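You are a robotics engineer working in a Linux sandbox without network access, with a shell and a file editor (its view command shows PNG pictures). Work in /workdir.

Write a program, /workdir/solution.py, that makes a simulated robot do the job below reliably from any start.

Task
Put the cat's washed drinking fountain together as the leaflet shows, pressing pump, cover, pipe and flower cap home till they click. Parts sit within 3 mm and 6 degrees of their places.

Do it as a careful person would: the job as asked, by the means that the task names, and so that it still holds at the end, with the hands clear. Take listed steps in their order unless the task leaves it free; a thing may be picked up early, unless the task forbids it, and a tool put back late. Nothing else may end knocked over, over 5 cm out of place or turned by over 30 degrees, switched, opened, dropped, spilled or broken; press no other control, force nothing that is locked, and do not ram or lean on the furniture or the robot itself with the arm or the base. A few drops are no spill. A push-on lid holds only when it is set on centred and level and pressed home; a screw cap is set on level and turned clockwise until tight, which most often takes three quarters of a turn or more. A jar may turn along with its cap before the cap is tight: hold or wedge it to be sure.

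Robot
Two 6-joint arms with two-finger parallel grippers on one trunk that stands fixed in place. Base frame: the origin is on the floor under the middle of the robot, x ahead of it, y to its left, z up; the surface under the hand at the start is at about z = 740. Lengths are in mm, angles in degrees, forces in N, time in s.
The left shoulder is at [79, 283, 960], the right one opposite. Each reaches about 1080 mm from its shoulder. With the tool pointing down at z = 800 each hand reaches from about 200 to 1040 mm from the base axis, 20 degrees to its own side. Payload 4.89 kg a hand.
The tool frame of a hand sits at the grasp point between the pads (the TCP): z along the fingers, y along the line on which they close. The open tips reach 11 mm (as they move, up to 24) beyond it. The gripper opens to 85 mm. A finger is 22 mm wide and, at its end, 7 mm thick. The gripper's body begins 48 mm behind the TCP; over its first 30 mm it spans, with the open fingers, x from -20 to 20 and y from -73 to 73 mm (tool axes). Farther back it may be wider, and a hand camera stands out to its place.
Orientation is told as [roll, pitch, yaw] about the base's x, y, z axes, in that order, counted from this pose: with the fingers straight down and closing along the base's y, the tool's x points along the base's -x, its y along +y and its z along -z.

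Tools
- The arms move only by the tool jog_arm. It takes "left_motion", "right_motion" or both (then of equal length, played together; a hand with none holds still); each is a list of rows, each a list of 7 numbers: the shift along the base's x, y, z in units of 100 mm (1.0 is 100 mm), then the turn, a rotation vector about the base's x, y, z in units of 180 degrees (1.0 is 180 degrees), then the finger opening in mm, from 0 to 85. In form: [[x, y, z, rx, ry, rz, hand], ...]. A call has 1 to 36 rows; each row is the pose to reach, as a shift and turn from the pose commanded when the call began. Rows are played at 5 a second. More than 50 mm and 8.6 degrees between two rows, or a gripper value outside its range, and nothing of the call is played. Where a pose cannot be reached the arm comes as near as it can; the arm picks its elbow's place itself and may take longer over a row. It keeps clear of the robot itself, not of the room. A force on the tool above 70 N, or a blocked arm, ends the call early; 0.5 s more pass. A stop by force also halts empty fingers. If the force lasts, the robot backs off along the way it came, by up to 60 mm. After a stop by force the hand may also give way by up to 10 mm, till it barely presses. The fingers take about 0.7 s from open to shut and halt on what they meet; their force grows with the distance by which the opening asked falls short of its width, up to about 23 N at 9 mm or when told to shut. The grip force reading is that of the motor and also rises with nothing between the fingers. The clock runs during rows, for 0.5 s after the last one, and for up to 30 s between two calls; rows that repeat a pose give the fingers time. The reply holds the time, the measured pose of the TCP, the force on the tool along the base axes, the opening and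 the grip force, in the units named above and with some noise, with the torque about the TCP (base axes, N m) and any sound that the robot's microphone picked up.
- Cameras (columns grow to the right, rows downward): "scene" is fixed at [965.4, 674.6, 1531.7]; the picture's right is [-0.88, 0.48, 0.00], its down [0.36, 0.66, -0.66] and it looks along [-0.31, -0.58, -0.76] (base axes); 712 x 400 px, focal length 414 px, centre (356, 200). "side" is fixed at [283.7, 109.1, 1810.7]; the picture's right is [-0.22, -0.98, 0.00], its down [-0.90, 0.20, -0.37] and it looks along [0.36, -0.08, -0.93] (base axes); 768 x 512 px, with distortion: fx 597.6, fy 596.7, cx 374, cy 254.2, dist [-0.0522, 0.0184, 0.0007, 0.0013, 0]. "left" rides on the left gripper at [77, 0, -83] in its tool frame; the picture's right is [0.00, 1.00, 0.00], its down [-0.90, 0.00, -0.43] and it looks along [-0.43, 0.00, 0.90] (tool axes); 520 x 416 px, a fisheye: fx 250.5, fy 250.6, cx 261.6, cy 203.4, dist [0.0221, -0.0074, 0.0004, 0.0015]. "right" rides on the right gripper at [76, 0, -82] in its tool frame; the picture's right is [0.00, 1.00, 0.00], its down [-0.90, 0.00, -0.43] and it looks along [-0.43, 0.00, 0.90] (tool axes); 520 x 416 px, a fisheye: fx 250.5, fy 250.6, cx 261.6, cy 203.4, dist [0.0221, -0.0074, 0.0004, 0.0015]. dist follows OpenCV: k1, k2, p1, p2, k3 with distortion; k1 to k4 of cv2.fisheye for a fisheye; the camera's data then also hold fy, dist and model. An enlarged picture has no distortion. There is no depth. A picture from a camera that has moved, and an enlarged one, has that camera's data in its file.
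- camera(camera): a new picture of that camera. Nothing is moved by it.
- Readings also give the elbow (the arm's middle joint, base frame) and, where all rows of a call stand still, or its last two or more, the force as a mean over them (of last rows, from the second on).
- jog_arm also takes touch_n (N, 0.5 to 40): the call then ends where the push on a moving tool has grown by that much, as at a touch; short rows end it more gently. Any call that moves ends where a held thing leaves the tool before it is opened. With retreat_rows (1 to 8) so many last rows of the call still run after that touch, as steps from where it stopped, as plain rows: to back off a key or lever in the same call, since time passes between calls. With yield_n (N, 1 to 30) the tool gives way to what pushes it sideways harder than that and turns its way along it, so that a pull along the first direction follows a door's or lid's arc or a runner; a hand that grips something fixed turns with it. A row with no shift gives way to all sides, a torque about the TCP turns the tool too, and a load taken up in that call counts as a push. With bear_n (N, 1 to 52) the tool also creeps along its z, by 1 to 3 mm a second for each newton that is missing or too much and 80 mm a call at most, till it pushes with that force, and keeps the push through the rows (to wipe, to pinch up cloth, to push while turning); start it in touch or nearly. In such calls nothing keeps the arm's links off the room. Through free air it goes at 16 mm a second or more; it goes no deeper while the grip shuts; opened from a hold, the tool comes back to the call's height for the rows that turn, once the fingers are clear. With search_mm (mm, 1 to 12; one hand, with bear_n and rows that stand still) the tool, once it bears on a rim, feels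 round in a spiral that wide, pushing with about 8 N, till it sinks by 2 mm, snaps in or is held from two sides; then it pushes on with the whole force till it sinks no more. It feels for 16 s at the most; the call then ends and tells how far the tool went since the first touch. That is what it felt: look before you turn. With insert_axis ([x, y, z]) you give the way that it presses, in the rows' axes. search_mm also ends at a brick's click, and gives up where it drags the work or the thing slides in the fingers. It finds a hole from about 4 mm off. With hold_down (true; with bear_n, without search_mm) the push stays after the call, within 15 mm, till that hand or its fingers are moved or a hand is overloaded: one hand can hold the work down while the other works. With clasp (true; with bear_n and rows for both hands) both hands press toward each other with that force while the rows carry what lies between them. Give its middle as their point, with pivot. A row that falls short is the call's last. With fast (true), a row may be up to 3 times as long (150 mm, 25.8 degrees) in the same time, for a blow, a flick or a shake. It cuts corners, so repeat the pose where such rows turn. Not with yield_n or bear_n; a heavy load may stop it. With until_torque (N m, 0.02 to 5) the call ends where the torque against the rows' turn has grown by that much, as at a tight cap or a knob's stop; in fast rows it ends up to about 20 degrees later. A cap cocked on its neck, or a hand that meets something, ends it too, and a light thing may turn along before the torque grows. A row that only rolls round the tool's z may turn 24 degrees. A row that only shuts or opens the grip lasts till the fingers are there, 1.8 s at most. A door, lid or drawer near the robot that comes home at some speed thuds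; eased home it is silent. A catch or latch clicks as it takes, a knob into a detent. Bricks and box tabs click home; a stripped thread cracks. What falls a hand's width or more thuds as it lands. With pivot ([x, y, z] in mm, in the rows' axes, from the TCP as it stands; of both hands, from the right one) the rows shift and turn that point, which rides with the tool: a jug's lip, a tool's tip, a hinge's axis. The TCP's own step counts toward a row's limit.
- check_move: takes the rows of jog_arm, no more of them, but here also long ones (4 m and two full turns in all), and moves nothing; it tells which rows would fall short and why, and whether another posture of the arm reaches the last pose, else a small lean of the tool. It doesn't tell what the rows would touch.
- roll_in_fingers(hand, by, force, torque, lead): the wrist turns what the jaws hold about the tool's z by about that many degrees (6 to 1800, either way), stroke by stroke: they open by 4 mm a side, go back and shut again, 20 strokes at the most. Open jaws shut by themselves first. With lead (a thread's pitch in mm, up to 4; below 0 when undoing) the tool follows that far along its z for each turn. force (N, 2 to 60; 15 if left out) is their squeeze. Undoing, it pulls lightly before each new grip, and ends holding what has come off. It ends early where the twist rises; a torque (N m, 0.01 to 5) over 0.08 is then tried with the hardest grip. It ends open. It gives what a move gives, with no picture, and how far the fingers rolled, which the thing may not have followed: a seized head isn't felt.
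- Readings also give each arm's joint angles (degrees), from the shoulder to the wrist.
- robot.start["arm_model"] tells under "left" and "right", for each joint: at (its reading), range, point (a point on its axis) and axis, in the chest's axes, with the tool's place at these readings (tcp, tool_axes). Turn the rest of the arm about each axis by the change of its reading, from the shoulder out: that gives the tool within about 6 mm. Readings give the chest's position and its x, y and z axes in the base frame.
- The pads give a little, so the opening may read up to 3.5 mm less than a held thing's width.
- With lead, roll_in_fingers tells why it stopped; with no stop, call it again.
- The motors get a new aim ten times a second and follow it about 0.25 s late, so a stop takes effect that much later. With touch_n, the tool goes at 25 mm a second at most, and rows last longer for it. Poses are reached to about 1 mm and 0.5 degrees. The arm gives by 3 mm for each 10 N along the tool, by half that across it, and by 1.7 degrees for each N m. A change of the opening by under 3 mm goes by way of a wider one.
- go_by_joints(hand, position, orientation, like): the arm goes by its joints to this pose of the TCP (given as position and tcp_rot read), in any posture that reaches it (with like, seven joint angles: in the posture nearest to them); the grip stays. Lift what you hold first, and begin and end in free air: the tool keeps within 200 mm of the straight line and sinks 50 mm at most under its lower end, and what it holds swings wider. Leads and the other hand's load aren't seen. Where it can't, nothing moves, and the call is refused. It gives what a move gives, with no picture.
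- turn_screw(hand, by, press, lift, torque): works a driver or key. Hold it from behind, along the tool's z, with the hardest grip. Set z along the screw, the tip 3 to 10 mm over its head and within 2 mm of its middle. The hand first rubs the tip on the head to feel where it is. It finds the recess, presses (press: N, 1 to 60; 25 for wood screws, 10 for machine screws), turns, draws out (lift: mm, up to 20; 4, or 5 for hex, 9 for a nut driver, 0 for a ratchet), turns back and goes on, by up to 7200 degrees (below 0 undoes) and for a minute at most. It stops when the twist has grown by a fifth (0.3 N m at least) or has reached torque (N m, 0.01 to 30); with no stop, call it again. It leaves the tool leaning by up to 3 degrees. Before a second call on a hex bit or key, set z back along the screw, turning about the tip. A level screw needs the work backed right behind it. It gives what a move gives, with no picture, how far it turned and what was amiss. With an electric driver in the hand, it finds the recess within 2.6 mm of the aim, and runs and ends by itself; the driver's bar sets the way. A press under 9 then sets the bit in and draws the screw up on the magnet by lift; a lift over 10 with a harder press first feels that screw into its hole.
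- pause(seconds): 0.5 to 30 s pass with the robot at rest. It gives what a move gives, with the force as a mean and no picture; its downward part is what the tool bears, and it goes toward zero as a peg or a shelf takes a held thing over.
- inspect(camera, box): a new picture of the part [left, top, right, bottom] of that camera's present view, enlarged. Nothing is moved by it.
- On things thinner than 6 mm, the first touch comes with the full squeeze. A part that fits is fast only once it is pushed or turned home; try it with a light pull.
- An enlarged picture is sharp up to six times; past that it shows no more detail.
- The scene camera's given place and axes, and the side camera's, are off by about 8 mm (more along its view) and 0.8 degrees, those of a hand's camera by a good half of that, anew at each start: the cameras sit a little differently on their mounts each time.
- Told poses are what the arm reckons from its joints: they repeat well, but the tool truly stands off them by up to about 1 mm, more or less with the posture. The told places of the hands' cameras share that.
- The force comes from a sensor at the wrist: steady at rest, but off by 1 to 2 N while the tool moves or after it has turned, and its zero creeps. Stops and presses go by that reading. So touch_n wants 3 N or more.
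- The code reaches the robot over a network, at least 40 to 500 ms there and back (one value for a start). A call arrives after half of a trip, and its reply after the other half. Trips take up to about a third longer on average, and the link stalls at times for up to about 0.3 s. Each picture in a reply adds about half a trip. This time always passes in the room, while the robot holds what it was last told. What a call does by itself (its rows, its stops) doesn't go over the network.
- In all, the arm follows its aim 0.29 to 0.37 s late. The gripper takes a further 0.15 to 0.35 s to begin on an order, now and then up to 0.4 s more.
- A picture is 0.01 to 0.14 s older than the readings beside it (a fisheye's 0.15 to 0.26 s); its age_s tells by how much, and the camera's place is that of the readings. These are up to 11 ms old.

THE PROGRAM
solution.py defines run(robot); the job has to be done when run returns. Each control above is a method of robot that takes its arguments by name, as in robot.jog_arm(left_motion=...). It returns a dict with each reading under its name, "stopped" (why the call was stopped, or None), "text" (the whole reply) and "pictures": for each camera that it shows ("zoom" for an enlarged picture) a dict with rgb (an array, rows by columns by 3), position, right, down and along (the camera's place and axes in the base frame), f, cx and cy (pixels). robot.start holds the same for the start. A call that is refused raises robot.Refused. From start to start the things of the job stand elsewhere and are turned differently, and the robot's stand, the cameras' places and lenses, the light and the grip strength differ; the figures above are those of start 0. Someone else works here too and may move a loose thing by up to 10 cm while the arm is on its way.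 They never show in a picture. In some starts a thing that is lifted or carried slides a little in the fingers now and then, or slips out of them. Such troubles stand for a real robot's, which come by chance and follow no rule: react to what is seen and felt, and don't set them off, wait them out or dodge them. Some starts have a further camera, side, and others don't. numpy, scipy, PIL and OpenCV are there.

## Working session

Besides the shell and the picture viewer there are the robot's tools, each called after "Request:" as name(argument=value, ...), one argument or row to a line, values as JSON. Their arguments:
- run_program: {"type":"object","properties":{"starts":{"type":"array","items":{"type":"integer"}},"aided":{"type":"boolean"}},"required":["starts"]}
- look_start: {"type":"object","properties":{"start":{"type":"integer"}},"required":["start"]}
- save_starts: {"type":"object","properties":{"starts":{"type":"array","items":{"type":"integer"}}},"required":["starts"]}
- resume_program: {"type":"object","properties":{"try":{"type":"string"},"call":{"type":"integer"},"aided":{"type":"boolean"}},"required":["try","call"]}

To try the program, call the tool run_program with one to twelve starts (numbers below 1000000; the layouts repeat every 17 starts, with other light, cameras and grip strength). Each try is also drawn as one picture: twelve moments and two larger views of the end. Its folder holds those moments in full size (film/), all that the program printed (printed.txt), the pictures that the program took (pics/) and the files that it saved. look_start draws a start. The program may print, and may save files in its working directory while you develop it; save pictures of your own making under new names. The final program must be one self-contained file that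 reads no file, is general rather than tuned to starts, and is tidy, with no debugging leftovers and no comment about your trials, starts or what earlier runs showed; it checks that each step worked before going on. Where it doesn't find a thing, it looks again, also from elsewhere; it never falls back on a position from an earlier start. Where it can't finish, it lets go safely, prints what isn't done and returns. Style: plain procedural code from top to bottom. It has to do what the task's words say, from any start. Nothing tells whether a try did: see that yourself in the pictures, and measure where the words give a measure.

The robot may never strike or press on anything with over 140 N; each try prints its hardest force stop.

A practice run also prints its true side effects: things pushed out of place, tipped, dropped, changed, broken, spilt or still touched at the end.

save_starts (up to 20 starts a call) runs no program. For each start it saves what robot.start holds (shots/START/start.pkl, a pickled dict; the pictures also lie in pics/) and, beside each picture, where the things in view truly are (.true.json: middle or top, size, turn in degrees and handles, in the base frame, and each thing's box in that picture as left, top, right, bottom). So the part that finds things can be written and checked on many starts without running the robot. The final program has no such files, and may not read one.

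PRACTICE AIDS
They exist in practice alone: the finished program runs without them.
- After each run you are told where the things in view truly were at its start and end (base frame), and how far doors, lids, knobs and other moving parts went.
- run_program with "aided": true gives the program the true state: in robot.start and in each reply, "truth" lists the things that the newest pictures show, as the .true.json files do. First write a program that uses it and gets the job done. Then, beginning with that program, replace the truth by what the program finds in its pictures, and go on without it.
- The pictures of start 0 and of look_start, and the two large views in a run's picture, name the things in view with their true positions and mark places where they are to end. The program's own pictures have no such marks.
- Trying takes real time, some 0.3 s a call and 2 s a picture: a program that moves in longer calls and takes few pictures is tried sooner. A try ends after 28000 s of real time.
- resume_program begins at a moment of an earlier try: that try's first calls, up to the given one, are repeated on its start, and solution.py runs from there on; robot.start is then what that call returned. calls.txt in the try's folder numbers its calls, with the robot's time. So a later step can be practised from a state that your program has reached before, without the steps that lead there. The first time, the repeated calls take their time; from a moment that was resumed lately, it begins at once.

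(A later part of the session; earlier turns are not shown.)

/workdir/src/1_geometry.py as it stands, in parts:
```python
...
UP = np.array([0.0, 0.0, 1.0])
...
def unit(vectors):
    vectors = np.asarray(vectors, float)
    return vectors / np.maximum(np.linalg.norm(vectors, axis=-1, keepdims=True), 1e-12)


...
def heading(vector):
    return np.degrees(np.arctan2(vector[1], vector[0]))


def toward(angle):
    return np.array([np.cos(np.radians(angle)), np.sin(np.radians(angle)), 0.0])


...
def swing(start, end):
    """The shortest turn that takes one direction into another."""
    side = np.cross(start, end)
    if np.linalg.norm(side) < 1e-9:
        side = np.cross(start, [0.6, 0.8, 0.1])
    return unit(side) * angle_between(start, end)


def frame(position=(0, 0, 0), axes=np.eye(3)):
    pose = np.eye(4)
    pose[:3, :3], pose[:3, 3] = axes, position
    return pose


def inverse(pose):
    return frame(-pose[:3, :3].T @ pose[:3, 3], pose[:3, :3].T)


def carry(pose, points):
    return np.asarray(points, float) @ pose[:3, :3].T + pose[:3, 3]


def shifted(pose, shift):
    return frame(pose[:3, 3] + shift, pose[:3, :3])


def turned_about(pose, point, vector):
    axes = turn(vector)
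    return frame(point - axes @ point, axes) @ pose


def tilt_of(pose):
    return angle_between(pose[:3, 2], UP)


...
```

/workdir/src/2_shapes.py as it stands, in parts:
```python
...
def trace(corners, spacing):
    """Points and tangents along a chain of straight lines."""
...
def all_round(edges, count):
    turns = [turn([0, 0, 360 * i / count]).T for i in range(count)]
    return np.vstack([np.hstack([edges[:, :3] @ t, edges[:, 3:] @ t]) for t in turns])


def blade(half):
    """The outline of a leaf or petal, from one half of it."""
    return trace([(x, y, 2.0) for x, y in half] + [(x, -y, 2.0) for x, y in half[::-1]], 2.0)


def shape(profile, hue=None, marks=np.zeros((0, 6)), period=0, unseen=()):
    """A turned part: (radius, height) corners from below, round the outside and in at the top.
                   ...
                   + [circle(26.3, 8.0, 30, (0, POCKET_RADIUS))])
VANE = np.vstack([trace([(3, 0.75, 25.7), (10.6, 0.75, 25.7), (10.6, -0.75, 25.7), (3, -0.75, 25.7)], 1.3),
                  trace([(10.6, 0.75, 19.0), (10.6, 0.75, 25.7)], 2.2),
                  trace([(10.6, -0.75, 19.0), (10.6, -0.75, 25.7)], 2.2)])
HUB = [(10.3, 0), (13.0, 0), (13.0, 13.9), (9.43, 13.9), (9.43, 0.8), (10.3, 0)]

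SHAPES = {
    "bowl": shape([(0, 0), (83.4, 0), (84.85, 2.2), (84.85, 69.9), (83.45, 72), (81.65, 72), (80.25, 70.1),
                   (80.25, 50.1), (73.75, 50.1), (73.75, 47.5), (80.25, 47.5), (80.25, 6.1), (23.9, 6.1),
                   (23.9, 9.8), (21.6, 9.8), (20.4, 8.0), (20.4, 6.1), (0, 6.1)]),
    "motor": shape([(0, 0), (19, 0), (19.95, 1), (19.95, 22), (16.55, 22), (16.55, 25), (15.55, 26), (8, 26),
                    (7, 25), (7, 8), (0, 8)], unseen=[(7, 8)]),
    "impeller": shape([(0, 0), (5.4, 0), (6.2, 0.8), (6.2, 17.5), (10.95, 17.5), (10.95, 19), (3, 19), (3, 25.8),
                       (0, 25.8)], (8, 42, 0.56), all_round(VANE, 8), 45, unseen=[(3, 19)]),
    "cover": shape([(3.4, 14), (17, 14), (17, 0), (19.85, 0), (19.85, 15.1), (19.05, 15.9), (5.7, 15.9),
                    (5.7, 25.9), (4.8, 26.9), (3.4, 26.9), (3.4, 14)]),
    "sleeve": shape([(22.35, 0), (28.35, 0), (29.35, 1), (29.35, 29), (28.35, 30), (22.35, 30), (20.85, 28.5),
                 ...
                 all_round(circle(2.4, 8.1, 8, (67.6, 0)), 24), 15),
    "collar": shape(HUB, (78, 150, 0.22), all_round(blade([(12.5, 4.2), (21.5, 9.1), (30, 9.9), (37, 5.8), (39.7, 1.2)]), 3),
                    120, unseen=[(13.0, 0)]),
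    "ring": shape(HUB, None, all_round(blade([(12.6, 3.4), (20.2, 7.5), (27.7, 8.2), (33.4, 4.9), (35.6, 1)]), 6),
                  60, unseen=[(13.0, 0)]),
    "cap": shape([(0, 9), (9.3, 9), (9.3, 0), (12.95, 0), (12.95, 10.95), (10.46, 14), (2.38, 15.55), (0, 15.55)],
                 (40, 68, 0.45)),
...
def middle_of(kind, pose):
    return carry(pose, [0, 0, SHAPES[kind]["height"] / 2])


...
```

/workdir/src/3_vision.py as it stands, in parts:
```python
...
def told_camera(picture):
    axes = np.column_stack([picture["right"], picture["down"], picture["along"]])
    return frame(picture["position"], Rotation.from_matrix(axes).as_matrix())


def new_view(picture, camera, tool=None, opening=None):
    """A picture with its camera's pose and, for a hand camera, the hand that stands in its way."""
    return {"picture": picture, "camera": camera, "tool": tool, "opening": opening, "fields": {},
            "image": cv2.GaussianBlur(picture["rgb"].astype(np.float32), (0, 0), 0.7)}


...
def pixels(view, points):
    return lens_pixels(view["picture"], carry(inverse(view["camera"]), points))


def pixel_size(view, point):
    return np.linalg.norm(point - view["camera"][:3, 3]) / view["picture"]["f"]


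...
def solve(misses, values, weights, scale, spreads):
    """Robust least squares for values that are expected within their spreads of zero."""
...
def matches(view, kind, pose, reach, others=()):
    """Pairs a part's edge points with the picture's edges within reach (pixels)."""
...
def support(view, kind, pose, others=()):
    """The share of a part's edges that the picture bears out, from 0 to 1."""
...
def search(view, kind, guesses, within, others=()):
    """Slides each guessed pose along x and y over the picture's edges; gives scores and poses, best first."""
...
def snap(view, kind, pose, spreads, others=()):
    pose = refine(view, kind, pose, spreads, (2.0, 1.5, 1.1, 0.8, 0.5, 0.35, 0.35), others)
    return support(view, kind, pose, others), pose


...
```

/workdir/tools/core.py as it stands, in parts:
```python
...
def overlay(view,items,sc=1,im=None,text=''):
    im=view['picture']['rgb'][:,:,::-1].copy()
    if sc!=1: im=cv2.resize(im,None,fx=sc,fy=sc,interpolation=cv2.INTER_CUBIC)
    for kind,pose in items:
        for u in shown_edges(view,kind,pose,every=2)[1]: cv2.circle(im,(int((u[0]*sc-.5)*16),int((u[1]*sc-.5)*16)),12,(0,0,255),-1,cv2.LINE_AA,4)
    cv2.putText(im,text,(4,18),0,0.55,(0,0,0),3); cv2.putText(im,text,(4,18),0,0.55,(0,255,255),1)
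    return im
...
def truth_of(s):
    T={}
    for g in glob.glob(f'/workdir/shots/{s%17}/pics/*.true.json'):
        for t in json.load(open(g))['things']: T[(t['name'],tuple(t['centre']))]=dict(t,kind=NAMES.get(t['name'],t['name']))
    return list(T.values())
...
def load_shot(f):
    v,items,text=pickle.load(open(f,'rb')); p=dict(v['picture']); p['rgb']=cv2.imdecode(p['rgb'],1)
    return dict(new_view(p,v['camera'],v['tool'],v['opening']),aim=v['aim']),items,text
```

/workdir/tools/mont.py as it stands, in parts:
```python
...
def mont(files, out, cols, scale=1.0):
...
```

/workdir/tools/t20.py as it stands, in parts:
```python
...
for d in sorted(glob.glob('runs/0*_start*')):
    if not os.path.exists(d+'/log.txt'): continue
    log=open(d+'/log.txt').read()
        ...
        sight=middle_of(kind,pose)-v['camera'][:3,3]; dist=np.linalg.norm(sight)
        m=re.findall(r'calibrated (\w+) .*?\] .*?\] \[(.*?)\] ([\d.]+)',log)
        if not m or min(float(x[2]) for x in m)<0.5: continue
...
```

View /workdir/v/a.png

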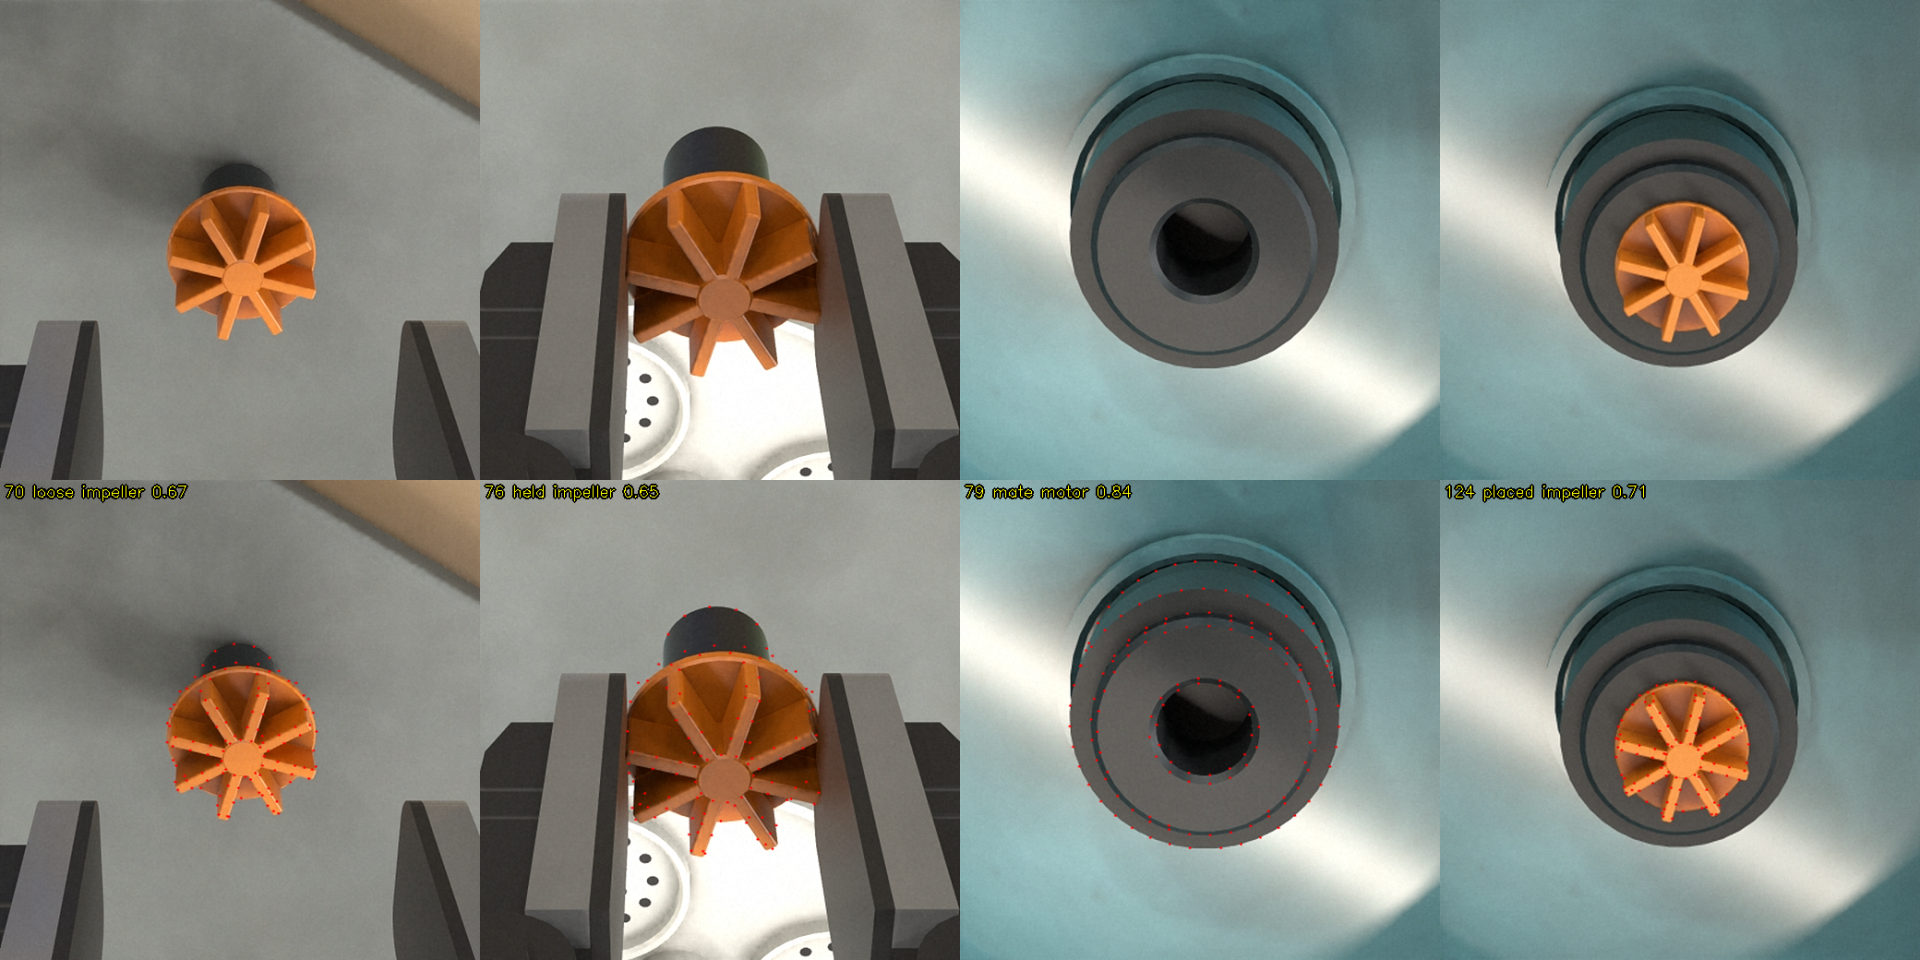

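```bash
cd /workdir; python - <<'EOF'
import sys; sys.path.insert(0,'tools')
from core import *
S={}
for s in range(17):
    for t in truth_of(s):
        if t.get('tilt',0)<0.5: S.setdefault(t['kind'],[]).append(list(t['size'])+[t['foot_top_z'][1]-t['foot_top_z'][0]] if 'foot_top_z' in t else t['size'])
for k,a in S.items(): a=np.array(a); print(k,len(a),a.min(0),a.max(0))
print(truth_of(0)[3])
EOF
for k in impeller ring collar cap cover; do echo $k $(python - <<EOF
import glob,pickle,collections
c=collections.Counter()
for f in glob.glob('/workdir/runs/0[12]*_start*/s*_*.jpg'):
    t=f.split('_')[-1][:-4]
    if t in('loose','held','placed','mate'):
        x=pickle.load(open(f[:f.rindex('_')]+'.pkl','rb'))
        if x[1][0][0]=='$k': c[t]+=1
print(dict(c))
EOF
); done
```

```text
impeller 16 [22. 22. 26. 26.] [22. 22. 26. 26.]
sleeve 16 [58. 58. 30. 30.] [58. 58. 30. 30.]
tray 17 [157. 157.  19.  19.] [157. 157.  19.  19.]
pod 41 [46. 46. 15. 15.] [46. 46. 15. 15.]
lid 17 [171. 171.  26.  26.] [171. 171.  26.  26.]
ring 17 [72. 63. 14. 14.] [72. 63. 14. 14.]
motor 13 [40. 40. 26. 26.] [40. 40. 26. 26.]
pipe 17 [17. 17. 84. 84.] [17. 17. 84. 84.]
cap 15 [26. 26. 16. 15.] [26. 26. 16. 15.]
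bowl 17 [170. 170.  72.  72.] [170. 170.  72.  72.]
board 17 [790. 310.  28.  28.] [790. 310.  28.  28.]
collar 10 [64. 70. 14. 14.] [64. 70. 14. 14.]
leaflet 14 [420. 193. 265. 265.] [420. 193. 265. 265.]
cover 12 [39. 39. 27. 27.] [39. 39. 27. 27.]
{'name': 'carbon filter pod', 'centre': [677.0, 252.0, 755.0], 'size': [46.0, 46.0, 15.0], 'yaw': 39.0, 'tilt': 20, 'foot_top_z': [739.0, 770.0], 'box': [203, 210, 225, 234], 'kind': 'pod'}
impeller {'loose': 12, 'held': 25, 'placed': 5}
ring {'loose': 4, 'held': 8, 'placed': 2}
collar {'loose': 4, 'placed': 2, 'held': 7}
cap {'held': 8, 'loose': 6, 'mate': 3, 'placed': 2}
cover {'loose': 12, 'mate': 8, 'held': 12, 'placed': 4}
```

```bash
cd /workdir; cat > tools/t21.py <<'EOF'
import sys,re
sys.path.insert(0,'tools')
from core import *
from scipy.optimize import least_squares
def B_impeller(p):
    r0,c,zd0,rd,zd1,rh,zt,R,h,zv=p
    V=np.vstack([trace([(rh,h,zv),(R,h,zv),(R,-h,zv),(rh,-h,zv)],1.3),trace([(R,h,zd1),(R,h,zv)],2.2),trace([(R,-h,zd1),(R,-h,zv)],2.2)])
    return shape([(0,0),(r0-c,0),(r0,c),(r0,zd0),(rd,zd0),(rd,zd1),(rh,zd1),(rh,zt),(0,zt)],None,all_round(V,8),45,unseen=[(rh,zd1)])
def hub(p):
    ri,ro,zt,c,zb=p[:5]
    return [(ri+c,0),(ro,0),(ro,zt),(ri,zt),(ri,c),(ri+c,0)]
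def bl(p):
    half=list(zip(p[5::2],p[6::2])); return trace([(x,y,p[4]) for x,y in half]+[(x,-y,p[4]) for x,y in half[::-1]],2.0)
def B_ring(p): return shape(hub(p),None,all_round(bl(p),6),60,unseen=[(p[1],0)])
def B_collar(p): return shape(hub(p),None,all_round(bl(p),3),120,unseen=[(p[1],0)])
def B_cap(p):
    ro,z1,r2,z2,r3,z3=p
    return shape([(0,9),(9.3,9),(9.3,0),(ro,0),(ro,z1),(r2,z2),(r3,z3),(0,z3)])
def B_cover(p):
    ro,z1,r2,z2,rn,z3,r4,z4,ri=p
    return shape([(ri,14),(17,14),(17,0),(ro,0),(ro,z1),(r2,z2),(rn,z2),(rn,z3),(r4,z4),(ri,z4),(ri,14)])
P0={'impeller':[6.2,.8,17.5,10.95,19,3,25.8,10.6,.75,25.7],
 'ring':[9.43,13,13.9,.8,2,12.6,3.4,20.2,7.5,27.7,8.2,33.4,4.9,35.6,1],
 'collar':[9.43,13,13.9,.8,2,12.5,4.2,21.5,9.1,30,9.9,37,5.8,39.7,1.2],
 'cap':[12.95,10.95,10.46,14,2.38,15.55],'cover':[19.85,15.1,19.05,15.9,5.7,25.9,4.8,26.9,3.4]}
kind=sys.argv[1]; Bf=globals()['B_'+kind]; p=np.array(eval(sys.argv[2]) if len(sys.argv)>2 else P0[kind],float); p0=p.copy()
S=[]
for d in sorted(glob.glob('runs/0[012]*_start*')):
    if not os.path.exists(d+'/log.txt'): continue
    m=re.findall(r'calibrated (\w+) .*?\] .*?\] \[(.*?)\] ([\d.]+)',open(d+'/log.txt').read())
    if not m or min(float(x[2]) for x in m)<0.5: continue
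    zb=np.mean([float(x[1].split()[2]) for x in m])-752; held=0
    for f in sorted(glob.glob(d+'/s*_*.jpg')):
        t=f.split('_')[-1][:-4]; g=f[:f.rindex('_')]+'.pkl'
        if t not in('loose','held','placed') or not os.path.exists(g): continue
        if pickle.load(open(g,'rb'))[1][0][0]!=kind: continue
        v,items,text=load_shot(g); pose=items[0][1]
        if float(text.split()[-1])<0.5: continue
        if t=='held':
            held+=1
            if held>1: continue
        z=None
        if t=='loose' and tilt_of(pose)<1 and pose[2,3]<760: z=(752 if pose[2,3]>746.5 else 740)+zb
        S.append([v,pose,z,t])
print(len(S),'views')
for it in range(6):
    SHAPES[kind]=Bf(p); H=np.diag(np.full(len(p),1/0.7**2)); g=(p-p0)/0.7**2; back=[]; sup=[]
    E0=SHAPES[kind]
    for s in S:
        v,pose,z,t=s
        pts,found,nrm,w=matches(v,kind,pose,max([.8,.7,.5,.4,.35,.35][it]/pixel_size(v,pose[:3,3]),1.6))
        eye=carry(inverse(pose),v['camera'][:3,3]); sup.append(support(v,kind,pose))
        def alledges(sh):
            pr=sh['profile']; e=[sh['edges'][:,:3]]; dist=np.hypot(*eye[:2])
            for (r0,z0),(r1,z1),(a0,b0),(a1,b1) in zip(pr[:-1],pr[1:],E0['profile'][:-1],E0['profile'][1:]):
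                if a0==a1 and b1-b0>5 and dist>a0+1:
                    zz=np.linspace(b0+1,b1-1,int(min((b1-b0)/1.2,40)))
                    for side in(-1,1):
                        x,y,_=r0*toward(heading(eye)+side*np.degrees(np.arccos(r0/dist))); e.append(np.column_stack([0*zz+x,0*zz+y,zz]))
            return np.vstack(e)
        A=alledges(E0); idx=np.linalg.norm(pts[:,None]-A[None],axis=2).argmin(1)
        res=lambda P,T:((pixels(v,carry(T,P))-found)*nrm).sum(1)*pixel_size(v,pose[:3,3])
        r=res(pts,pose); Jp=[]
        for e in np.eye(len(p)):
            for h in(1e-4,-1e-4):
                A2=alledges(Bf(p+h*e))
                if len(A2)==len(A): break
            Jp.append((res(A2[idx],pose)-r)/h)
        mv=lambda u,pose=pose:shifted(turned_about(pose,pose[:3,3],u[3:]),u[:3])
        Jq=np.column_stack([(res(pts,mv(1e-3*e))-r)/1e-3 for e in np.eye(6)]); Jp=np.array(Jp).T
        W=w/(1+(r/[.4,.3,.2,.15,.12,.12][it])**2)/0.15**2*min(1,40/w.sum())
        Hq=Jq.T@(Jq*W[:,None])+np.eye(6)*0.02; gq=Jq.T@(W*r)
        if z is not None:
            Hq[2,2]+=1/.3**2; gq[2]+=(pose[2,3]-z)/.3**2; sw=swing(UP,pose[:3,2])
            for k in(0,1): Hq[3+k,3+k]+=1/.2**2; gq[3+k]+=sw[k]/.2**2
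        C=Jp.T@(Jq*W[:,None]); Hi=np.linalg.inv(Hq)
        H+=Jp.T@(Jp*W[:,None])-C@Hi@C.T; g+=Jp.T@(W*r)-C@Hi@gq; back.append((mv,Hi,gq,C))
    dp=-np.linalg.solve(H,g); p+=dp
    for s,(mv,Hi,gq,C) in zip(S,back): s[1]=mv(-Hi@(gq+C.T@dp))
    print(it,round(np.mean(sup),3),p.round(2).tolist())
print('sd',np.sqrt(np.diag(np.linalg.inv(H))))
print('z resid',np.array([s[1][2,3]-s[2] for s in S if s[2]]))
SHAPES[kind]=Bf(p)
pick=[s for s in S if s[3]=='held'][:2]+[s for s in S if s[3]=='loose'][1:2]
mont([cv2.resize(overlay(s[0],[(kind,s[1])]),(640,640),interpolation=cv2.INTER_AREA) for s in pick],f'v/fit_{kind}.png',3)
EOF
for k in impeller ring collar cap cover; do echo == $k; python tools/t21.py $k; done
```

```text
== impeller
26 views
0 0.656 [6.41, 0.49, 18.29, 11.05, 19.09, 2.88, 25.79, 10.74, 0.76, 25.81]
1 0.713 [6.41, 0.34, 18.22, 11.03, 19.03, 2.85, 25.65, 10.75, 0.76, 25.68]
2 0.728 [6.42, 0.32, 18.16, 11.02, 19.05, 2.84, 25.58, 10.75, 0.76, 25.62]
3 0.73 [6.44, 0.33, 18.13, 11.02, 19.08, 2.84, 25.54, 10.75, 0.76, 25.6]
4 0.732 [6.46, 0.35, 18.12, 11.01, 19.1, 2.85, 25.52, 10.75, 0.76, 25.59]
5 0.734 [6.46, 0.35, 18.12, 11.01, 19.11, 2.85, 25.52, 10.75, 0.76, 25.59]
sd [0.04 0.33 0.28 0.02 0.28 0.02 0.27 0.03 0.01 0.27]
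z resid [ 0.05  0.12  0.02 -0.04 -0.01 -0.04 -0.01 -0.04  0.04  0.03 -0.03 -0.1 ]
== ring
11 views
0 0.587 [9.51, 13.0, 13.8, 0.9, 1.95, 12.47, 3.63, 20.29, 7.77, 27.7, 8.43, 33.59, 5.08, 35.91, 1.04]
1 0.693 [9.5, 12.99, 13.78, 0.92, 1.96, 12.39, 3.8, 20.26, 7.81, 27.65, 8.47, 33.56, 5.11, 35.92, 1.04]
2 0.71 [9.5, 12.99, 13.77, 0.91, 1.94, 12.34, 3.9, 20.31, 7.83, 27.61, 8.49, 33.56, 5.11, 35.93, 1.03]
3 0.72 [9.5, 12.99, 13.77, 0.88, 1.91, 12.33, 3.94, 20.33, 7.84, 27.59, 8.5, 33.56, 5.1, 35.94, 1.02]
4 0.721 [9.5, 12.99, 13.77, 0.89, 1.89, 12.33, 3.96, 20.34, 7.85, 27.57, 8.51, 33.55, 5.11, 35.93, 1.03]
5 0.726 [9.49, 12.98, 13.78, 0.9, 1.88, 12.33, 3.97, 20.34, 7.85, 27.56, 8.52, 33.55, 5.11, 35.93, 1.03]
sd [0.03 0.03 0.32 0.34 0.34 0.63 0.31 0.17 0.06 0.11 0.04 0.13 0.1  0.08 0.15]
z resid [ 0.12  0.2   0.   -0.17 -0.03 -0.15]
== collar
12 views
0 0.709 [9.47, 12.99, 13.85, 0.84, 1.99, 12.43, 4.32, 21.69, 9.1, 30.19, 9.93, 37.09, 5.91, 39.89, 1.07]
1 0.728 [9.47, 12.98, 13.85, 0.87, 2.0, 12.4, 4.39, 21.77, 9.1, 30.22, 9.92, 37.05, 5.94, 39.9, 1.05]
2 0.73 [9.48, 12.98, 13.84, 0.88, 2.0, 12.39, 4.42, 21.76, 9.08, 30.21, 9.93, 37.05, 5.96, 39.9, 1.04]
3 0.732 [9.48, 12.98, 13.83, 0.88, 2.0, 12.38, 4.44, 21.77, 9.08, 30.2, 9.93, 37.05, 5.98, 39.9, 1.05]
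4 0.732 [9.48, 12.99, 13.83, 0.89, 2.0, 12.38, 4.45, 21.76, 9.08, 30.2, 9.93, 37.05, 5.98, 39.89, 1.06]
5 0.731 [9.49, 12.99, 13.83, 0.89, 2.0, 12.38, 4.45, 21.76, 9.08, 30.2, 9.93, 37.06, 5.99, 39.89, 1.07]
sd [0.03 0.03 0.28 0.31 0.3  0.63 0.32 0.19 0.07 0.13 0.05 0.13 0.1  0.1  0.16]
z resid [-0.03 -0.22  0.12  0.14]
== cap
12 views
0 0.856 [12.99, 10.95, 10.52, 14.08, 2.39, 15.59]
1 0.852 [12.99, 10.95, 10.52, 14.09, 2.39, 15.6]
2 0.853 [12.99, 10.95, 10.51, 14.06, 2.39, 15.6]
3 0.854 [12.99, 10.95, 10.5, 14.03, 2.39, 15.59]
4 0.852 [12.99, 10.95, 10.49, 14.02, 2.39, 15.59]
5 0.855 [12.99, 10.95, 10.49, 14.0, 2.39, 15.58]
sd [0.02 0.07 0.02 0.08 0.02 0.09]
z resid [ 0.1   0.12 -0.05 -0.17]
== cover
22 views
0 0.765 [19.94, 15.16, 19.16, 16.08, 5.8, 25.99, 4.8, 27.05, 3.41]
1 0.775 [19.94, 15.15, 19.15, 16.08, 5.8, 25.99, 4.8, 27.04, 3.41]
2 0.776 [19.95, 15.14, 19.15, 16.04, 5.81, 25.98, 4.79, 27.0, 3.41]
3 0.778 [19.95, 15.13, 19.15, 16.01, 5.81, 25.96, 4.79, 26.97, 3.41]
4 0.778 [19.95, 15.12, 19.15, 15.98, 5.81, 25.94, 4.79, 26.95, 3.42]
5 0.778 [19.96, 15.12, 19.15, 15.98, 5.81, 25.93, 4.79, 26.94, 3.42]
sd [0.02 0.07 0.02 0.07 0.01 0.09 0.02 0.09 0.01]
z resid [ 0.02 -0.31 -0.14 -0.31  0.09  0.    0.19  0.15]
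```

```bash
cd /workdir; python - <<'EOF'
s=open('src/2_shapes.py').read()
s=s.replace('''VANE = np.vstack([trace([(3, 0.75, 25.7), (10.6, 0.75, 25.7), (10.6, -0.75, 25.7), (3, -0.75, 25.7)], 1.3),
                  trace([(10.6, 0.75, 19.0), (10.6, 0.75, 25.7)], 2.2),
                  trace([(10.6, -0.75, 19.0), (10.6, -0.75, 25.7)], 2.2)])
HUB = [(10.3, 0), (13.0, 0), (13.0, 13.9), (9.43, 13.9), (9.43, 0.8), (10.3, 0)]''','''VANE = np.vstack([trace([(2.85, 0.76, 25.7), (10.75, 0.76, 25.7), (10.75, -0.76, 25.7), (2.85, -0.76, 25.7)], 1.3),
                  trace([(10.75, 0.76, 19.2), (10.75, 0.76, 25.7)], 2.2),
                  trace([(10.75, -0.76, 19.2), (10.75, -0.76, 25.7)], 2.2)])
LEAF = blade([(12.4, 4.45), (21.75, 9.1), (30.2, 9.95), (37.05, 6), (39.9, 1.05)])
PETAL = blade([(12.35, 4), (20.35, 7.85), (27.55, 8.5), (33.55, 5.1), (35.95, 1.05)])
HUB = [(10.4, 0), (13, 0), (13, 13.85), (9.5, 13.85), (9.5, 0.9), (10.4, 0)]''')
s=s.replace('''shape([(0, 0), (5.4, 0), (6.2, 0.8), (6.2, 17.5), (10.95, 17.5), (10.95, 19), (3, 19), (3, 25.8),
                       (0, 25.8)], (8, 42, 0.56), all_round(VANE, 8), 45, unseen=[(3, 19)]),''','''shape([(0, 0), (6.1, 0), (6.47, 0.4), (6.47, 18.2), (11, 18.2), (11, 19.2), (2.85, 19.2),
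                       (2.85, 25.65), (0, 25.65)], (8, 42, 0.56), all_round(VANE, 8), 45, unseen=[(2.85, 19.2)]),''')
s=s.replace('''[(3.4, 14), (17, 14), (17, 0), (19.85, 0), (19.85, 15.1), (19.05, 15.9), (5.7, 15.9),
                    (5.7, 25.9), (4.8, 26.9), (3.4, 26.9), (3.4, 14)]''','''[(3.4, 14), (17, 14), (17, 0), (19.95, 0), (19.95, 15.1), (19.15, 16), (5.8, 16),
                    (5.8, 25.95), (4.8, 26.95), (3.4, 26.95), (3.4, 14)]''')
s=s.replace('''all_round(blade([(12.5, 4.2), (21.5, 9.1), (30, 9.9), (37, 5.8), (39.7, 1.2)]), 3),
                    120, unseen=[(13.0, 0)]),''','''all_round(LEAF, 3), 120, unseen=[(13, 0)]),''')
s=s.replace('''all_round(blade([(12.6, 3.4), (20.2, 7.5), (27.7, 8.2), (33.4, 4.9), (35.6, 1)]), 6),
                  60, unseen=[(13.0, 0)]),''','''all_round(PETAL, 6), 60, unseen=[(13, 0)]),''')
s=s.replace('(12.95, 0), (12.95, 10.95), (10.46, 14), (2.38, 15.55), (0, 15.55)','(13, 0), (13, 10.95), (10.5, 14), (2.4, 15.6), (0, 15.6)')
open('src/2_shapes.py','w').write(s)
EOF
git diff --stat 2>/dev/null; python -c "
import sys; sys.path.insert(0,'tools')
from core import *
print({k:(round(v['radius'],1),v['height']) for k,v in SHAPES.items()})"; grep -B4 -A1 "SETBACK" runs/029_start3/log.txt | grep -v "truth\|checkpoint" | cut -c1-220 | head -70
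```

```text
{'bowl': (np.float64(84.9), np.float64(72.0)), 'motor': (np.float64(20.0), np.float64(26.0)), 'impeller': (np.float64(11.0), np.float64(25.65)), 'cover': (np.float64(20.0), np.float64(26.95)), 'sleeve': (np.float64(29.4), np.float64(30.0)), 'pipe': (np.float64(9.0), np.float64(84.0)), 'tray': (np.float64(79.0), np.float64(19.0)), 'pod': (np.float64(22.9), np.float64(15.0)), 'lid': (np.float64(85.7), np.float64(25.9)), 'collar': (np.float64(39.9), np.float64(13.85)), 'ring': (np.float64(36.0), np.float64(13.85)), 'cap': (np.float64(13.0), np.float64(15.6)), 'peg': (np.float64(5.5), np.float64(19.0))}
[184 345s] sight bowl 0.62 [ 0.07  0.22 -0.07] [521.18 294.65 752.66]
[185 345s] mate pipe 0.61 [ 0.6  -0.39  0.21] [-0.04  0.12  0.  ]
[222 410s] ease pipe 1:0.4/-0.0/0.4@7.4 2:0.3/0.6/0.4@6.6 1:0.1/0.6/0.2@7.5 0:0.4/0.6/0.1@8.5 -1:0.2/0.8/0.0@9.5 -2:0.3/0.8/0.0@10.5 -3:0.4/1.0/-0.1@12.2 -4:0.3/0.7/-0.6@13.2 -5:0.4/0.8/-0.5@14.2 -6:0.3/0.7/-0.5@15.8 -7:
[224 413s] SETBACK the pipe didn't click
--
[261 479s] settle [-0.57  0.04  0.  ] [0.04 0.09 0.04]
[262 479s] held tray 0.76 [ 0.15  0.25 33.55] moved [0.01 0.   0.01] [-0.    0.01 -0.  ]
[262 479s] above tray [ 0.62 -0.06  2.24]
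[286 519s] ease tray 1:-0.1/-0.6/0.1@15.0 0:-0.2/-0.3/-0.4@16.2 1:0.1/-0.4/-0.6@14.8 2:0.4/-0.2/-0.5@13.5 3:-0.0/-0.3/-0.4@12.4 4:0.2/-0.3/-0.3@11.0 5:0.7/-0.6/-0.2@10.6 4:0.1/-0.8/-0.6@11.3 3:0.2/-0.6/-0.4@12.4 2:0.6/-0
[286 519s] SETBACK the tray doesn't go in
--
[293 530s] settle [-0.01 -0.3  -0.  ] [0.08 0.1  0.06]
[294 530s] held tray 0.76 [ 0.16  0.25 33.55] moved [0.   0.   0.01] [-0.01  0.01 -0.  ]
[294 530s] above tray [0.06 0.25 2.87]
[318 571s] ease tray 1:-0.1/-0.6/-0.2@15.1 0:0.1/-0.6/0.0@15.9 -1:-0.1/-0.9/-0.6@17.7 -2:0.2/-0.5/-0.5@18.5 -1:-0.0/-0.3/-0.1@17.0 0:0.1/-0.4/0.0@15.6 1:0.1/-0.1/-0.4@14.6 2:-0.1/-0.3/-0.1@13.2 3:-0.4/-0.5/0.3@12.9 2:-0.
[318 571s] SETBACK the tray doesn't go in
--
[400 720s] plan pod right 30.1 lean 26 pitch 0 59.8
[403 730s] SETBACK the right arm fell short of its pose
--
[422 752s] found pod 0.67 [306. 327. 757.] 25
[422 752s] plan pod right 30.3 lean 25 pitch 0 59.8
[425 768s] SETBACK the right arm fell short of its pose
--
[444 791s] found pod 0.69 [306. 328. 757.] 25
[444 791s] plan pod right 30.2 lean 25 pitch 0 59.8
[447 807s] SETBACK the right arm fell short of its pose
--
[466 830s] found pod 0.66 [306. 327. 757.] 25
[466 830s] plan pod right 30.0 lean 25 pitch 0 59.8
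[469 844s] SETBACK the right arm fell short of its pose
--
[488 867s] found pod 0.68 [306. 327. 757.] 25
[488 867s] plan pod right 30.3 lean 25 pitch 0 59.8
[491 883s] SETBACK the right arm fell short of its pose
```

```bash
cd /workdir; for s in 7 16; do echo == $s; grep -B2 "SETBACK" runs/029_start$s/log.txt | grep -v "truth\|checkpoint\|^--" | cut -c1-200 ; done; head -22 runs/029_start12/log.txt; ls runs/029_start12/pics | head -20; cat runs/029_start12/pics/$(ls runs/029_start12/pics | grep zoom.json | head -1)
```

```text
== 7
[38 77s] loose motor 0.85 [840.02  86.2  752.59] 0.0
[40 79s] loose motor 0.02 [850.6   85.59 751.98] 0.0
[40 79s] SETBACK the motor isn't where it was
[135 255s] plan cover left 25.5 lean 8 pitch 8 53.7
[138 265s] SETBACK the left arm fell short of its pose
[157 286s] plan cover left 25.7 lean 9 pitch 8 53.7
[160 310s] loose cover 0.74 [ 230.84 -322.03  741.9 ] 0.0
[162 314s] SETBACK the left arm fell short of its pose
[181 335s] plan cover left 25.6 lean 7 pitch 8 53.7
[185 364s] SETBACK the left arm fell short of its pose
[205 388s] plan cover left 25.8 lean 9 pitch 8 53.7
[208 415s] SETBACK the left arm fell short of its pose
[227 436s] plan cover left 25.7 lean 9 pitch 8 53.7
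[230 462s] loose cover 0.73 [ 230.71 -322.15  741.8 ] 0.0
[232 466s] SETBACK the left arm fell short of its pose
[251 487s] plan cover left 25.6 lean 7 pitch 8 53.7
[255 520s] SETBACK the left arm fell short of its pose
[275 544s] plan cover left 25.5 lean 8 pitch 8 53.7
[278 571s] SETBACK the left arm fell short of its pose
== 16
[94 167s] SETBACK there is no way to grip the cover
[115 212s] loose cover 0.7 [684.37  14.39 752.37] 0.1
[117 214s] loose cover 0.01 [685.53   4.77 751.58] 0.0
[117 214s] SETBACK the cover isn't where it was
[164 298s] SETBACK the sleeve wasn't found
[281 483s] ease pipe 1:0.0/-0.3/-0.1@6.7 2:0.4/-0.8/1.5@5.4 1:0.5/-0.3/-0.4@5.8 2:0.7/-0.2/0.8@5.2 1:0.8/0.3/-0.3@6.4 0:0.7/0.3/-0.6@7.4 -1:0.5/-0.4/-1.2@8.5 -2:1.0/-0.2/-1.1@9.4 -3:0.7/-0.2/-1.0@10.4
[283 486s] SETBACK the pipe didn't click
[326 550s] ease pipe 1:-0.2/0.2/-0.2@5.8 2:-0.7/-0.5/0.6@5.4 1:-0.7/-0.2/-0.1@5.5 0:-0.3/0.1/0.1@7.0 1:-0.6/-0.5/0.2@5.8 0:-0.4/0.5/0.2@6.9 -1:-0.5/0.4/-0.2@8.1 -2:-0.7/0.7/-0.4@9.0 -3:-1.0/0.8/-0.7@1
[328 553s] SETBACK the pipe didn't click
[380 631s] above tray [0.2  0.17 2.57]
[404 666s] ease tray 1:0.4/0.2/0.3@19.4 2:1.0/0.6/-0.7@18.1 1:1.0/0.1/-0.7@19.4 0:-0.0/-0.1/-0.6@20.7 1:0.8/-0.3/-0.4@19.4 0:1.2/-0.3/-0.6@20.7 -1:0.2/0.1/-0.9@21.7 0:0.7/-0.5/-0.8@20.7 -1:0.7/-0.2/-0
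[404 666s] SETBACK the tray doesn't go in
[413 678s] above tray [ 0.18 -0.02  2.39]
[437 713s] ease tray 1:-0.4/0.7/0.7@19.3 0:-0.4/0.5/0.5@20.1 -1:-1.0/0.8/1.1@22.0 -2:-0.3/0.3/0.2@22.9 -1:-0.3/0.6/0.2@22.2 -2:-0.2/0.2/-0.8@22.8 -1:0.6/0.0/0.2@21.3 -2:-1.0/0.4/0.2@23.1 -3:-0.0/0.4/0
[437 713s] SETBACK the tray doesn't go in
[581 956s] above lid [0.16 0.13 2.24]
[605 992s] ease lid 1:-0.9/-0.2/-0.9@17.1 0:-0.5/-0.2/-0.6@18.7 -1:-0.5/-0.1/-0.4@19.1 0:-0.2/-0.5/0.2@18.3 1:-0.6/-0.1/-1.0@16.8 0:-0.9/-0.1/-0.4@18.3 -1:-0.7/0.3/-0.2@19.9 -2:-0.6/0.3/-0.6@20.3 -3:-
[605 992s] SETBACK the lid doesn't go in
[3 7s] bowl view 0.64
[5 11s] bowl view 0.66
[7 14s] bowl view 0.66
[9 18s] bowl view 0.63
[9 18s] calibrated left [-5.31  1.71  5.79] [-0.17 -0.02 -0.11] [ 718.53 -232.15  751.37] 0.63
[12 27s] bowl view 0.32
[14 31s] bowl view 0.3
[16 34s] bowl view 0.61
[18 38s] bowl view 0.24
[18 38s] calibrated right [-5.43 -7.16 11.67] [ 0.   -0.05  0.17] [ 718.27 -233.18  751.82] 0.24
[20 43s] bowl view 0.06
[20 43s] SETBACK a place to look from is out of reach
[20 43s] checkpoint setback
[20 43s]   truth pump impeller [590.0, -30.0, 753.0] [740.0, 766.0] tilt 0 yaw 172.0 bowl []
[20 43s]   truth foam sleeve [459.0, -216.0, 767.0] [752.0, 782.0] tilt 0 yaw 159.0 bowl []
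[20 43s]   truth filter tray [861.0, -90.0, 761.0] [752.0, 771.0] tilt 0 yaw -135.0 bowl []
[20 43s]   truth carbon filter pod [964.0, 136.0, 747.0] [740.0, 755.0] tilt 0 yaw 46.0 bowl []
[20 43s]   truth carbon filter pod [745.0, 94.0, 758.0] [735.0, 781.0] tilt 31 yaw 79.0 bowl []
[20 43s]   truth carbon filter pod [339.0, -368.0, 759.0] [752.0, 767.0] tilt 0 yaw -121.0 bowl []
[20 43s]   truth fountain lid [576.0, -378.0, 765.0] [752.0, 778.0] tilt 0 yaw -135.0 bowl []
[20 43s]   truth leaf collar [883.0, 115.0, 759.0] [752.0, 766.0] tilt 0 yaw 51.0 bowl []
[20 43s]   truth petal ring [470.0, -468.0, 759.0] [752.0, 766.0] tilt 0 yaw -43.0 bowl []
000_left.json
000_left.png
000_right.json
000_right.png
000_scene.json
000_scene.png
000_side.json
000_side.png
004_zoom.json
004_zoom.png
006_zoom.json
006_zoom.png
009_zoom.json
009_zoom.png
011_zoom.json
011_zoom.png
015_zoom.json
015_zoom.png
018_zoom.json
018_zoom.png
{"position": [713.0, -120.0, 1053.0], "right": [0.8838, -0.4335, 0.176], "down": [-0.4638, -0.7627, 0.4508], "along": [-0.0613, -0.48, -0.8752], "f": 520.4, "cx": 261.5, "cy": 361.0, "age_s": 0.229}
```

```bash
cd /workdir; python - <<'EOF'
import sys; sys.path.insert(0,'tools')
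from core import *
np.set_printoptions(precision=4)
for n in (20,21,23,35):
    v,items,text=pickle.load(open(f'runs/029_start1/s{n:03d}.pkl','rb'))
    print({k:x for k,x in v['picture'].items() if k!='rgb'})
EOF
ls runs/029_start12/pics | grep zoom.json | head -12; head -30 runs/029_start12/calls.txt | cut -c1-150; cat runs/029_start12/pics/000_right.json
```

```text
{'position': array([592.3,  54.7, 909.7]), 'right': array([ 0.2447,  0.9696, -0.0034]), 'down': array([ 0.8756, -0.2195,  0.4302]), 'along': array([ 0.4164, -0.1083, -0.9027]), 'f': 1181.5, 'cx': 227.2, 'cy': 176.2, 'age_s': 0.21}
{'position': array([ 591.4,   54.7, 1023.5]), 'right': array([ 0.2447,  0.9696, -0.0034]), 'down': array([ 0.8758, -0.2195,  0.4299]), 'along': array([ 0.416 , -0.1082, -0.9029]), 'f': 1327.8, 'cx': 214.7, 'cy': 23.5, 'age_s': 0.225}
{'position': array([ 673. , -123.8,  977. ]), 'right': array([0.4939, 0.8695, 0.0107]), 'down': array([ 0.7836, -0.4504,  0.4278]), 'along': array([ 0.3768, -0.2029, -0.9038]), 'f': 1511.0, 'cx': 311.5, 'cy': 460.8, 'age_s': 0.228}
{'position': array([ 652.8, -123.1, 1023.7]), 'right': array([0.4959, 0.8684, 0.0097]), 'down': array([ 0.7836, -0.4522,  0.4259]), 'along': array([ 0.3743, -0.2036, -0.9047]), 'f': 1661.3, 'cx': 243.3, 'cy': 468.5, 'age_s': 0.204}
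004_zoom.json
006_zoom.json
009_zoom.json
011_zoom.json
015_zoom.json
018_zoom.json
020_zoom.json
023_zoom.json
026_zoom.json
037_zoom.json
040_zoom.json
042_zoom.json
1 2.7 s jog_arm
2 7.0 s jog_arm
3 7.1 s inspect
4 11.1 s jog_arm
5 11.2 s inspect
6 14.0 s jog_arm
7 14.0 s inspect
8 18.1 s jog_arm
9 18.2 s inspect
10 23.8 s jog_arm
11 26.8 s jog_arm
12 26.9 s inspect
13 30.8 s jog_arm
14 30.9 s inspect
15 33.5 s jog_arm
16 33.6 s inspect
17 37.8 s jog_arm
18 37.9 s inspect
19 43.0 s jog_arm
20 43.1 s inspect
21 45.1 s jog_arm
22 46.4 s jog_arm
23 47.8 s jog_arm
24 47.9 s camera
25 48.0 s camera
26 48.1 s camera
27 48.3 s camera
28 53.2 s jog_arm
29 57.8 s jog_arm
30 57.9 s inspect
{"position": [573.4, -468.8, 1172.1], "right": [0.0026, 1.0, -0.0015], "down": [0.9022, -0.0017, 0.4314], "along": [0.4314, -0.0025, -0.9022], "f": 250.5, "cx": 261.6, "cy": 203.4, "fy": 250.6, "dist": [0.0221, -0.0074, 0.0004, 0.0015], "model": "fisheye", "age_s": 0.237}
```

```bash
cd /workdir; cat > tools/t22.py <<'EOF'
import sys,re
sys.path.insert(0,'tools')
from core import *
MOUNT=frame([76.5,0,-82.5],Rotation.from_matrix(np.column_stack([[0,1,0],[-.9025,0,-.4307],[-.4307,0,.9025]])).as_matrix())
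def zoom(d,f):
    p=json.load(open(f)); p={k:np.array(v) if isinstance(v,list) else v for k,v in p.items()}; p['rgb']=cv2.imread(f[:-5]+'.png')[:,:,::-1].copy()
    c=told_camera(p); return new_view(p,c,c@inverse(MOUNT),85.0)
def sets(d):
    fs=sorted(glob.glob(d+'/pics/*_zoom.json'))[:8]
    return [[zoom(d,f) for f in fs[i:i+4]] for i in (0,4)]
def true_bowl(d):
    t=[t for t in truth_of(int(d.split('start')[1])) if t['kind']=='bowl'][0]; return frame([*t['centre'][:2],752.])
if __name__=='__main__':
  for d in ('runs/029_start12','runs/029_start16'):
    b=true_bowl(d)
    for V in sets(d)[1:]:
        for v in V:
            t=time.time(); out=[]
            for rise in range(-24,25,4):
                sight=unit(middle_of('bowl',b)-v['camera'][:3,3])
                sc,p=search(v,'bowl',[shifted(b,-rise*sight)],35)[0]
                s2,p2=snap(v,'bowl',p,(10,10,10,1,1,1))
                out.append('%d:%.2f>%.2f(%.0f)'%(rise,sc,s2,(b[:3,3]-p2[:3,3])@sight))
            print(*out,round(time.time()-t,1))
EOF
python tools/t22.py
```

```text
-24:0.25>0.23(-26) -20:0.26>0.25(-22) -16:0.27>0.26(-16) -12:0.27>0.25(-12) -8:0.27>0.26(-9) -4:0.27>0.24(-4) 0:0.28>0.23(-3) 4:0.30>0.25(1) 8:0.34>0.29(7) 12:0.37>0.44(14) 16:0.38>0.58(14) 20:0.36>0.37(18) 24:0.34>0.30(21) 0.5
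-24:0.26>0.21(-24) -20:0.26>0.20(-18) -16:0.28>0.22(-18) -12:0.28>0.22(-14) -8:0.29>0.23(-8) -4:0.30>0.23(-4) 0:0.31>0.23(-1) 4:0.34>0.28(5) 8:0.38>0.29(5) 12:0.39>0.42(13) 16:0.37>0.46(13) 20:0.34>0.34(18) 24:0.32>0.32(20) 0.4
-24:0.23>0.21(-23) -20:0.24>0.22(-16) -16:0.24>0.22(-12) -12:0.26>0.22(-10) -8:0.27>0.21(-5) -4:0.27>0.21(-0) 0:0.29>0.29(-0) 4:0.32>0.34(5) 8:0.37>0.40(12) 12:0.39>0.62(13) 16:0.36>0.53(13) 20:0.33>0.36(17) 24:0.30>0.28(21) 0.5
-24:0.24>0.21(-23) -20:0.25>0.24(-19) -16:0.25>0.24(-15) -12:0.26>0.24(-10) -8:0.27>0.25(-8) -4:0.28>0.22(-2) 0:0.28>0.24(-1) 4:0.30>0.26(5) 8:0.33>0.28(8) 12:0.36>0.55(14) 16:0.36>0.55(14) 20:0.33>0.32(19) 24:0.32>0.29(24) 0.4
-24:0.34>0.28(-23) -20:0.36>0.34(-18) -16:0.40>0.59(-13) -12:0.42>0.47(-13) -8:0.41>0.51(-12) -4:0.38>0.33(-4) 0:0.35>0.37(1) 4:0.33>0.29(2) 8:0.31>0.28(6) 12:0.27>0.22(13) 16:0.26>0.32(15) 20:0.24>0.27(17) 24:0.24>0.20(24) 0.4
-24:0.35>0.31(-21) -20:0.39>0.39(-17) -16:0.42>0.36(-14) -12:0.43>0.61(-14) -8:0.40>0.39(-9) -4:0.37>0.31(-3) 0:0.33>0.29(-2) 4:0.31>0.28(4) 8:0.28>0.23(9) 12:0.26>0.18(12) 16:0.25>0.26(15) 20:0.24>0.27(16) 24:0.22>0.20(23) 0.4
-24:0.33>0.36(-18) -20:0.37>0.43(-17) -16:0.40>0.68(-14) -12:0.41>0.68(-14) -8:0.37>0.40(-9) -4:0.34>0.32(-4) 0:0.31>0.32(-3) 4:0.28>0.27(2) 8:0.24>0.23(5) 12:0.22>0.21(9) 16:0.20>0.14(10) 20:0.19>0.15(16) 24:0.18>0.17(24) 0.4
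-24:0.35>0.31(-26) -20:0.38>0.35(-19) -16:0.40>0.61(-14) -12:0.42>0.61(-14) -8:0.40>0.41(-10) -4:0.36>0.37(-7) 0:0.34>0.31(-2) 4:0.31>0.28(2) 8:0.29>0.24(7) 12:0.26>0.21(11) 16:0.25>0.20(17) 20:0.25>0.20(20) 24:0.24>0.20(25) 0.4
```

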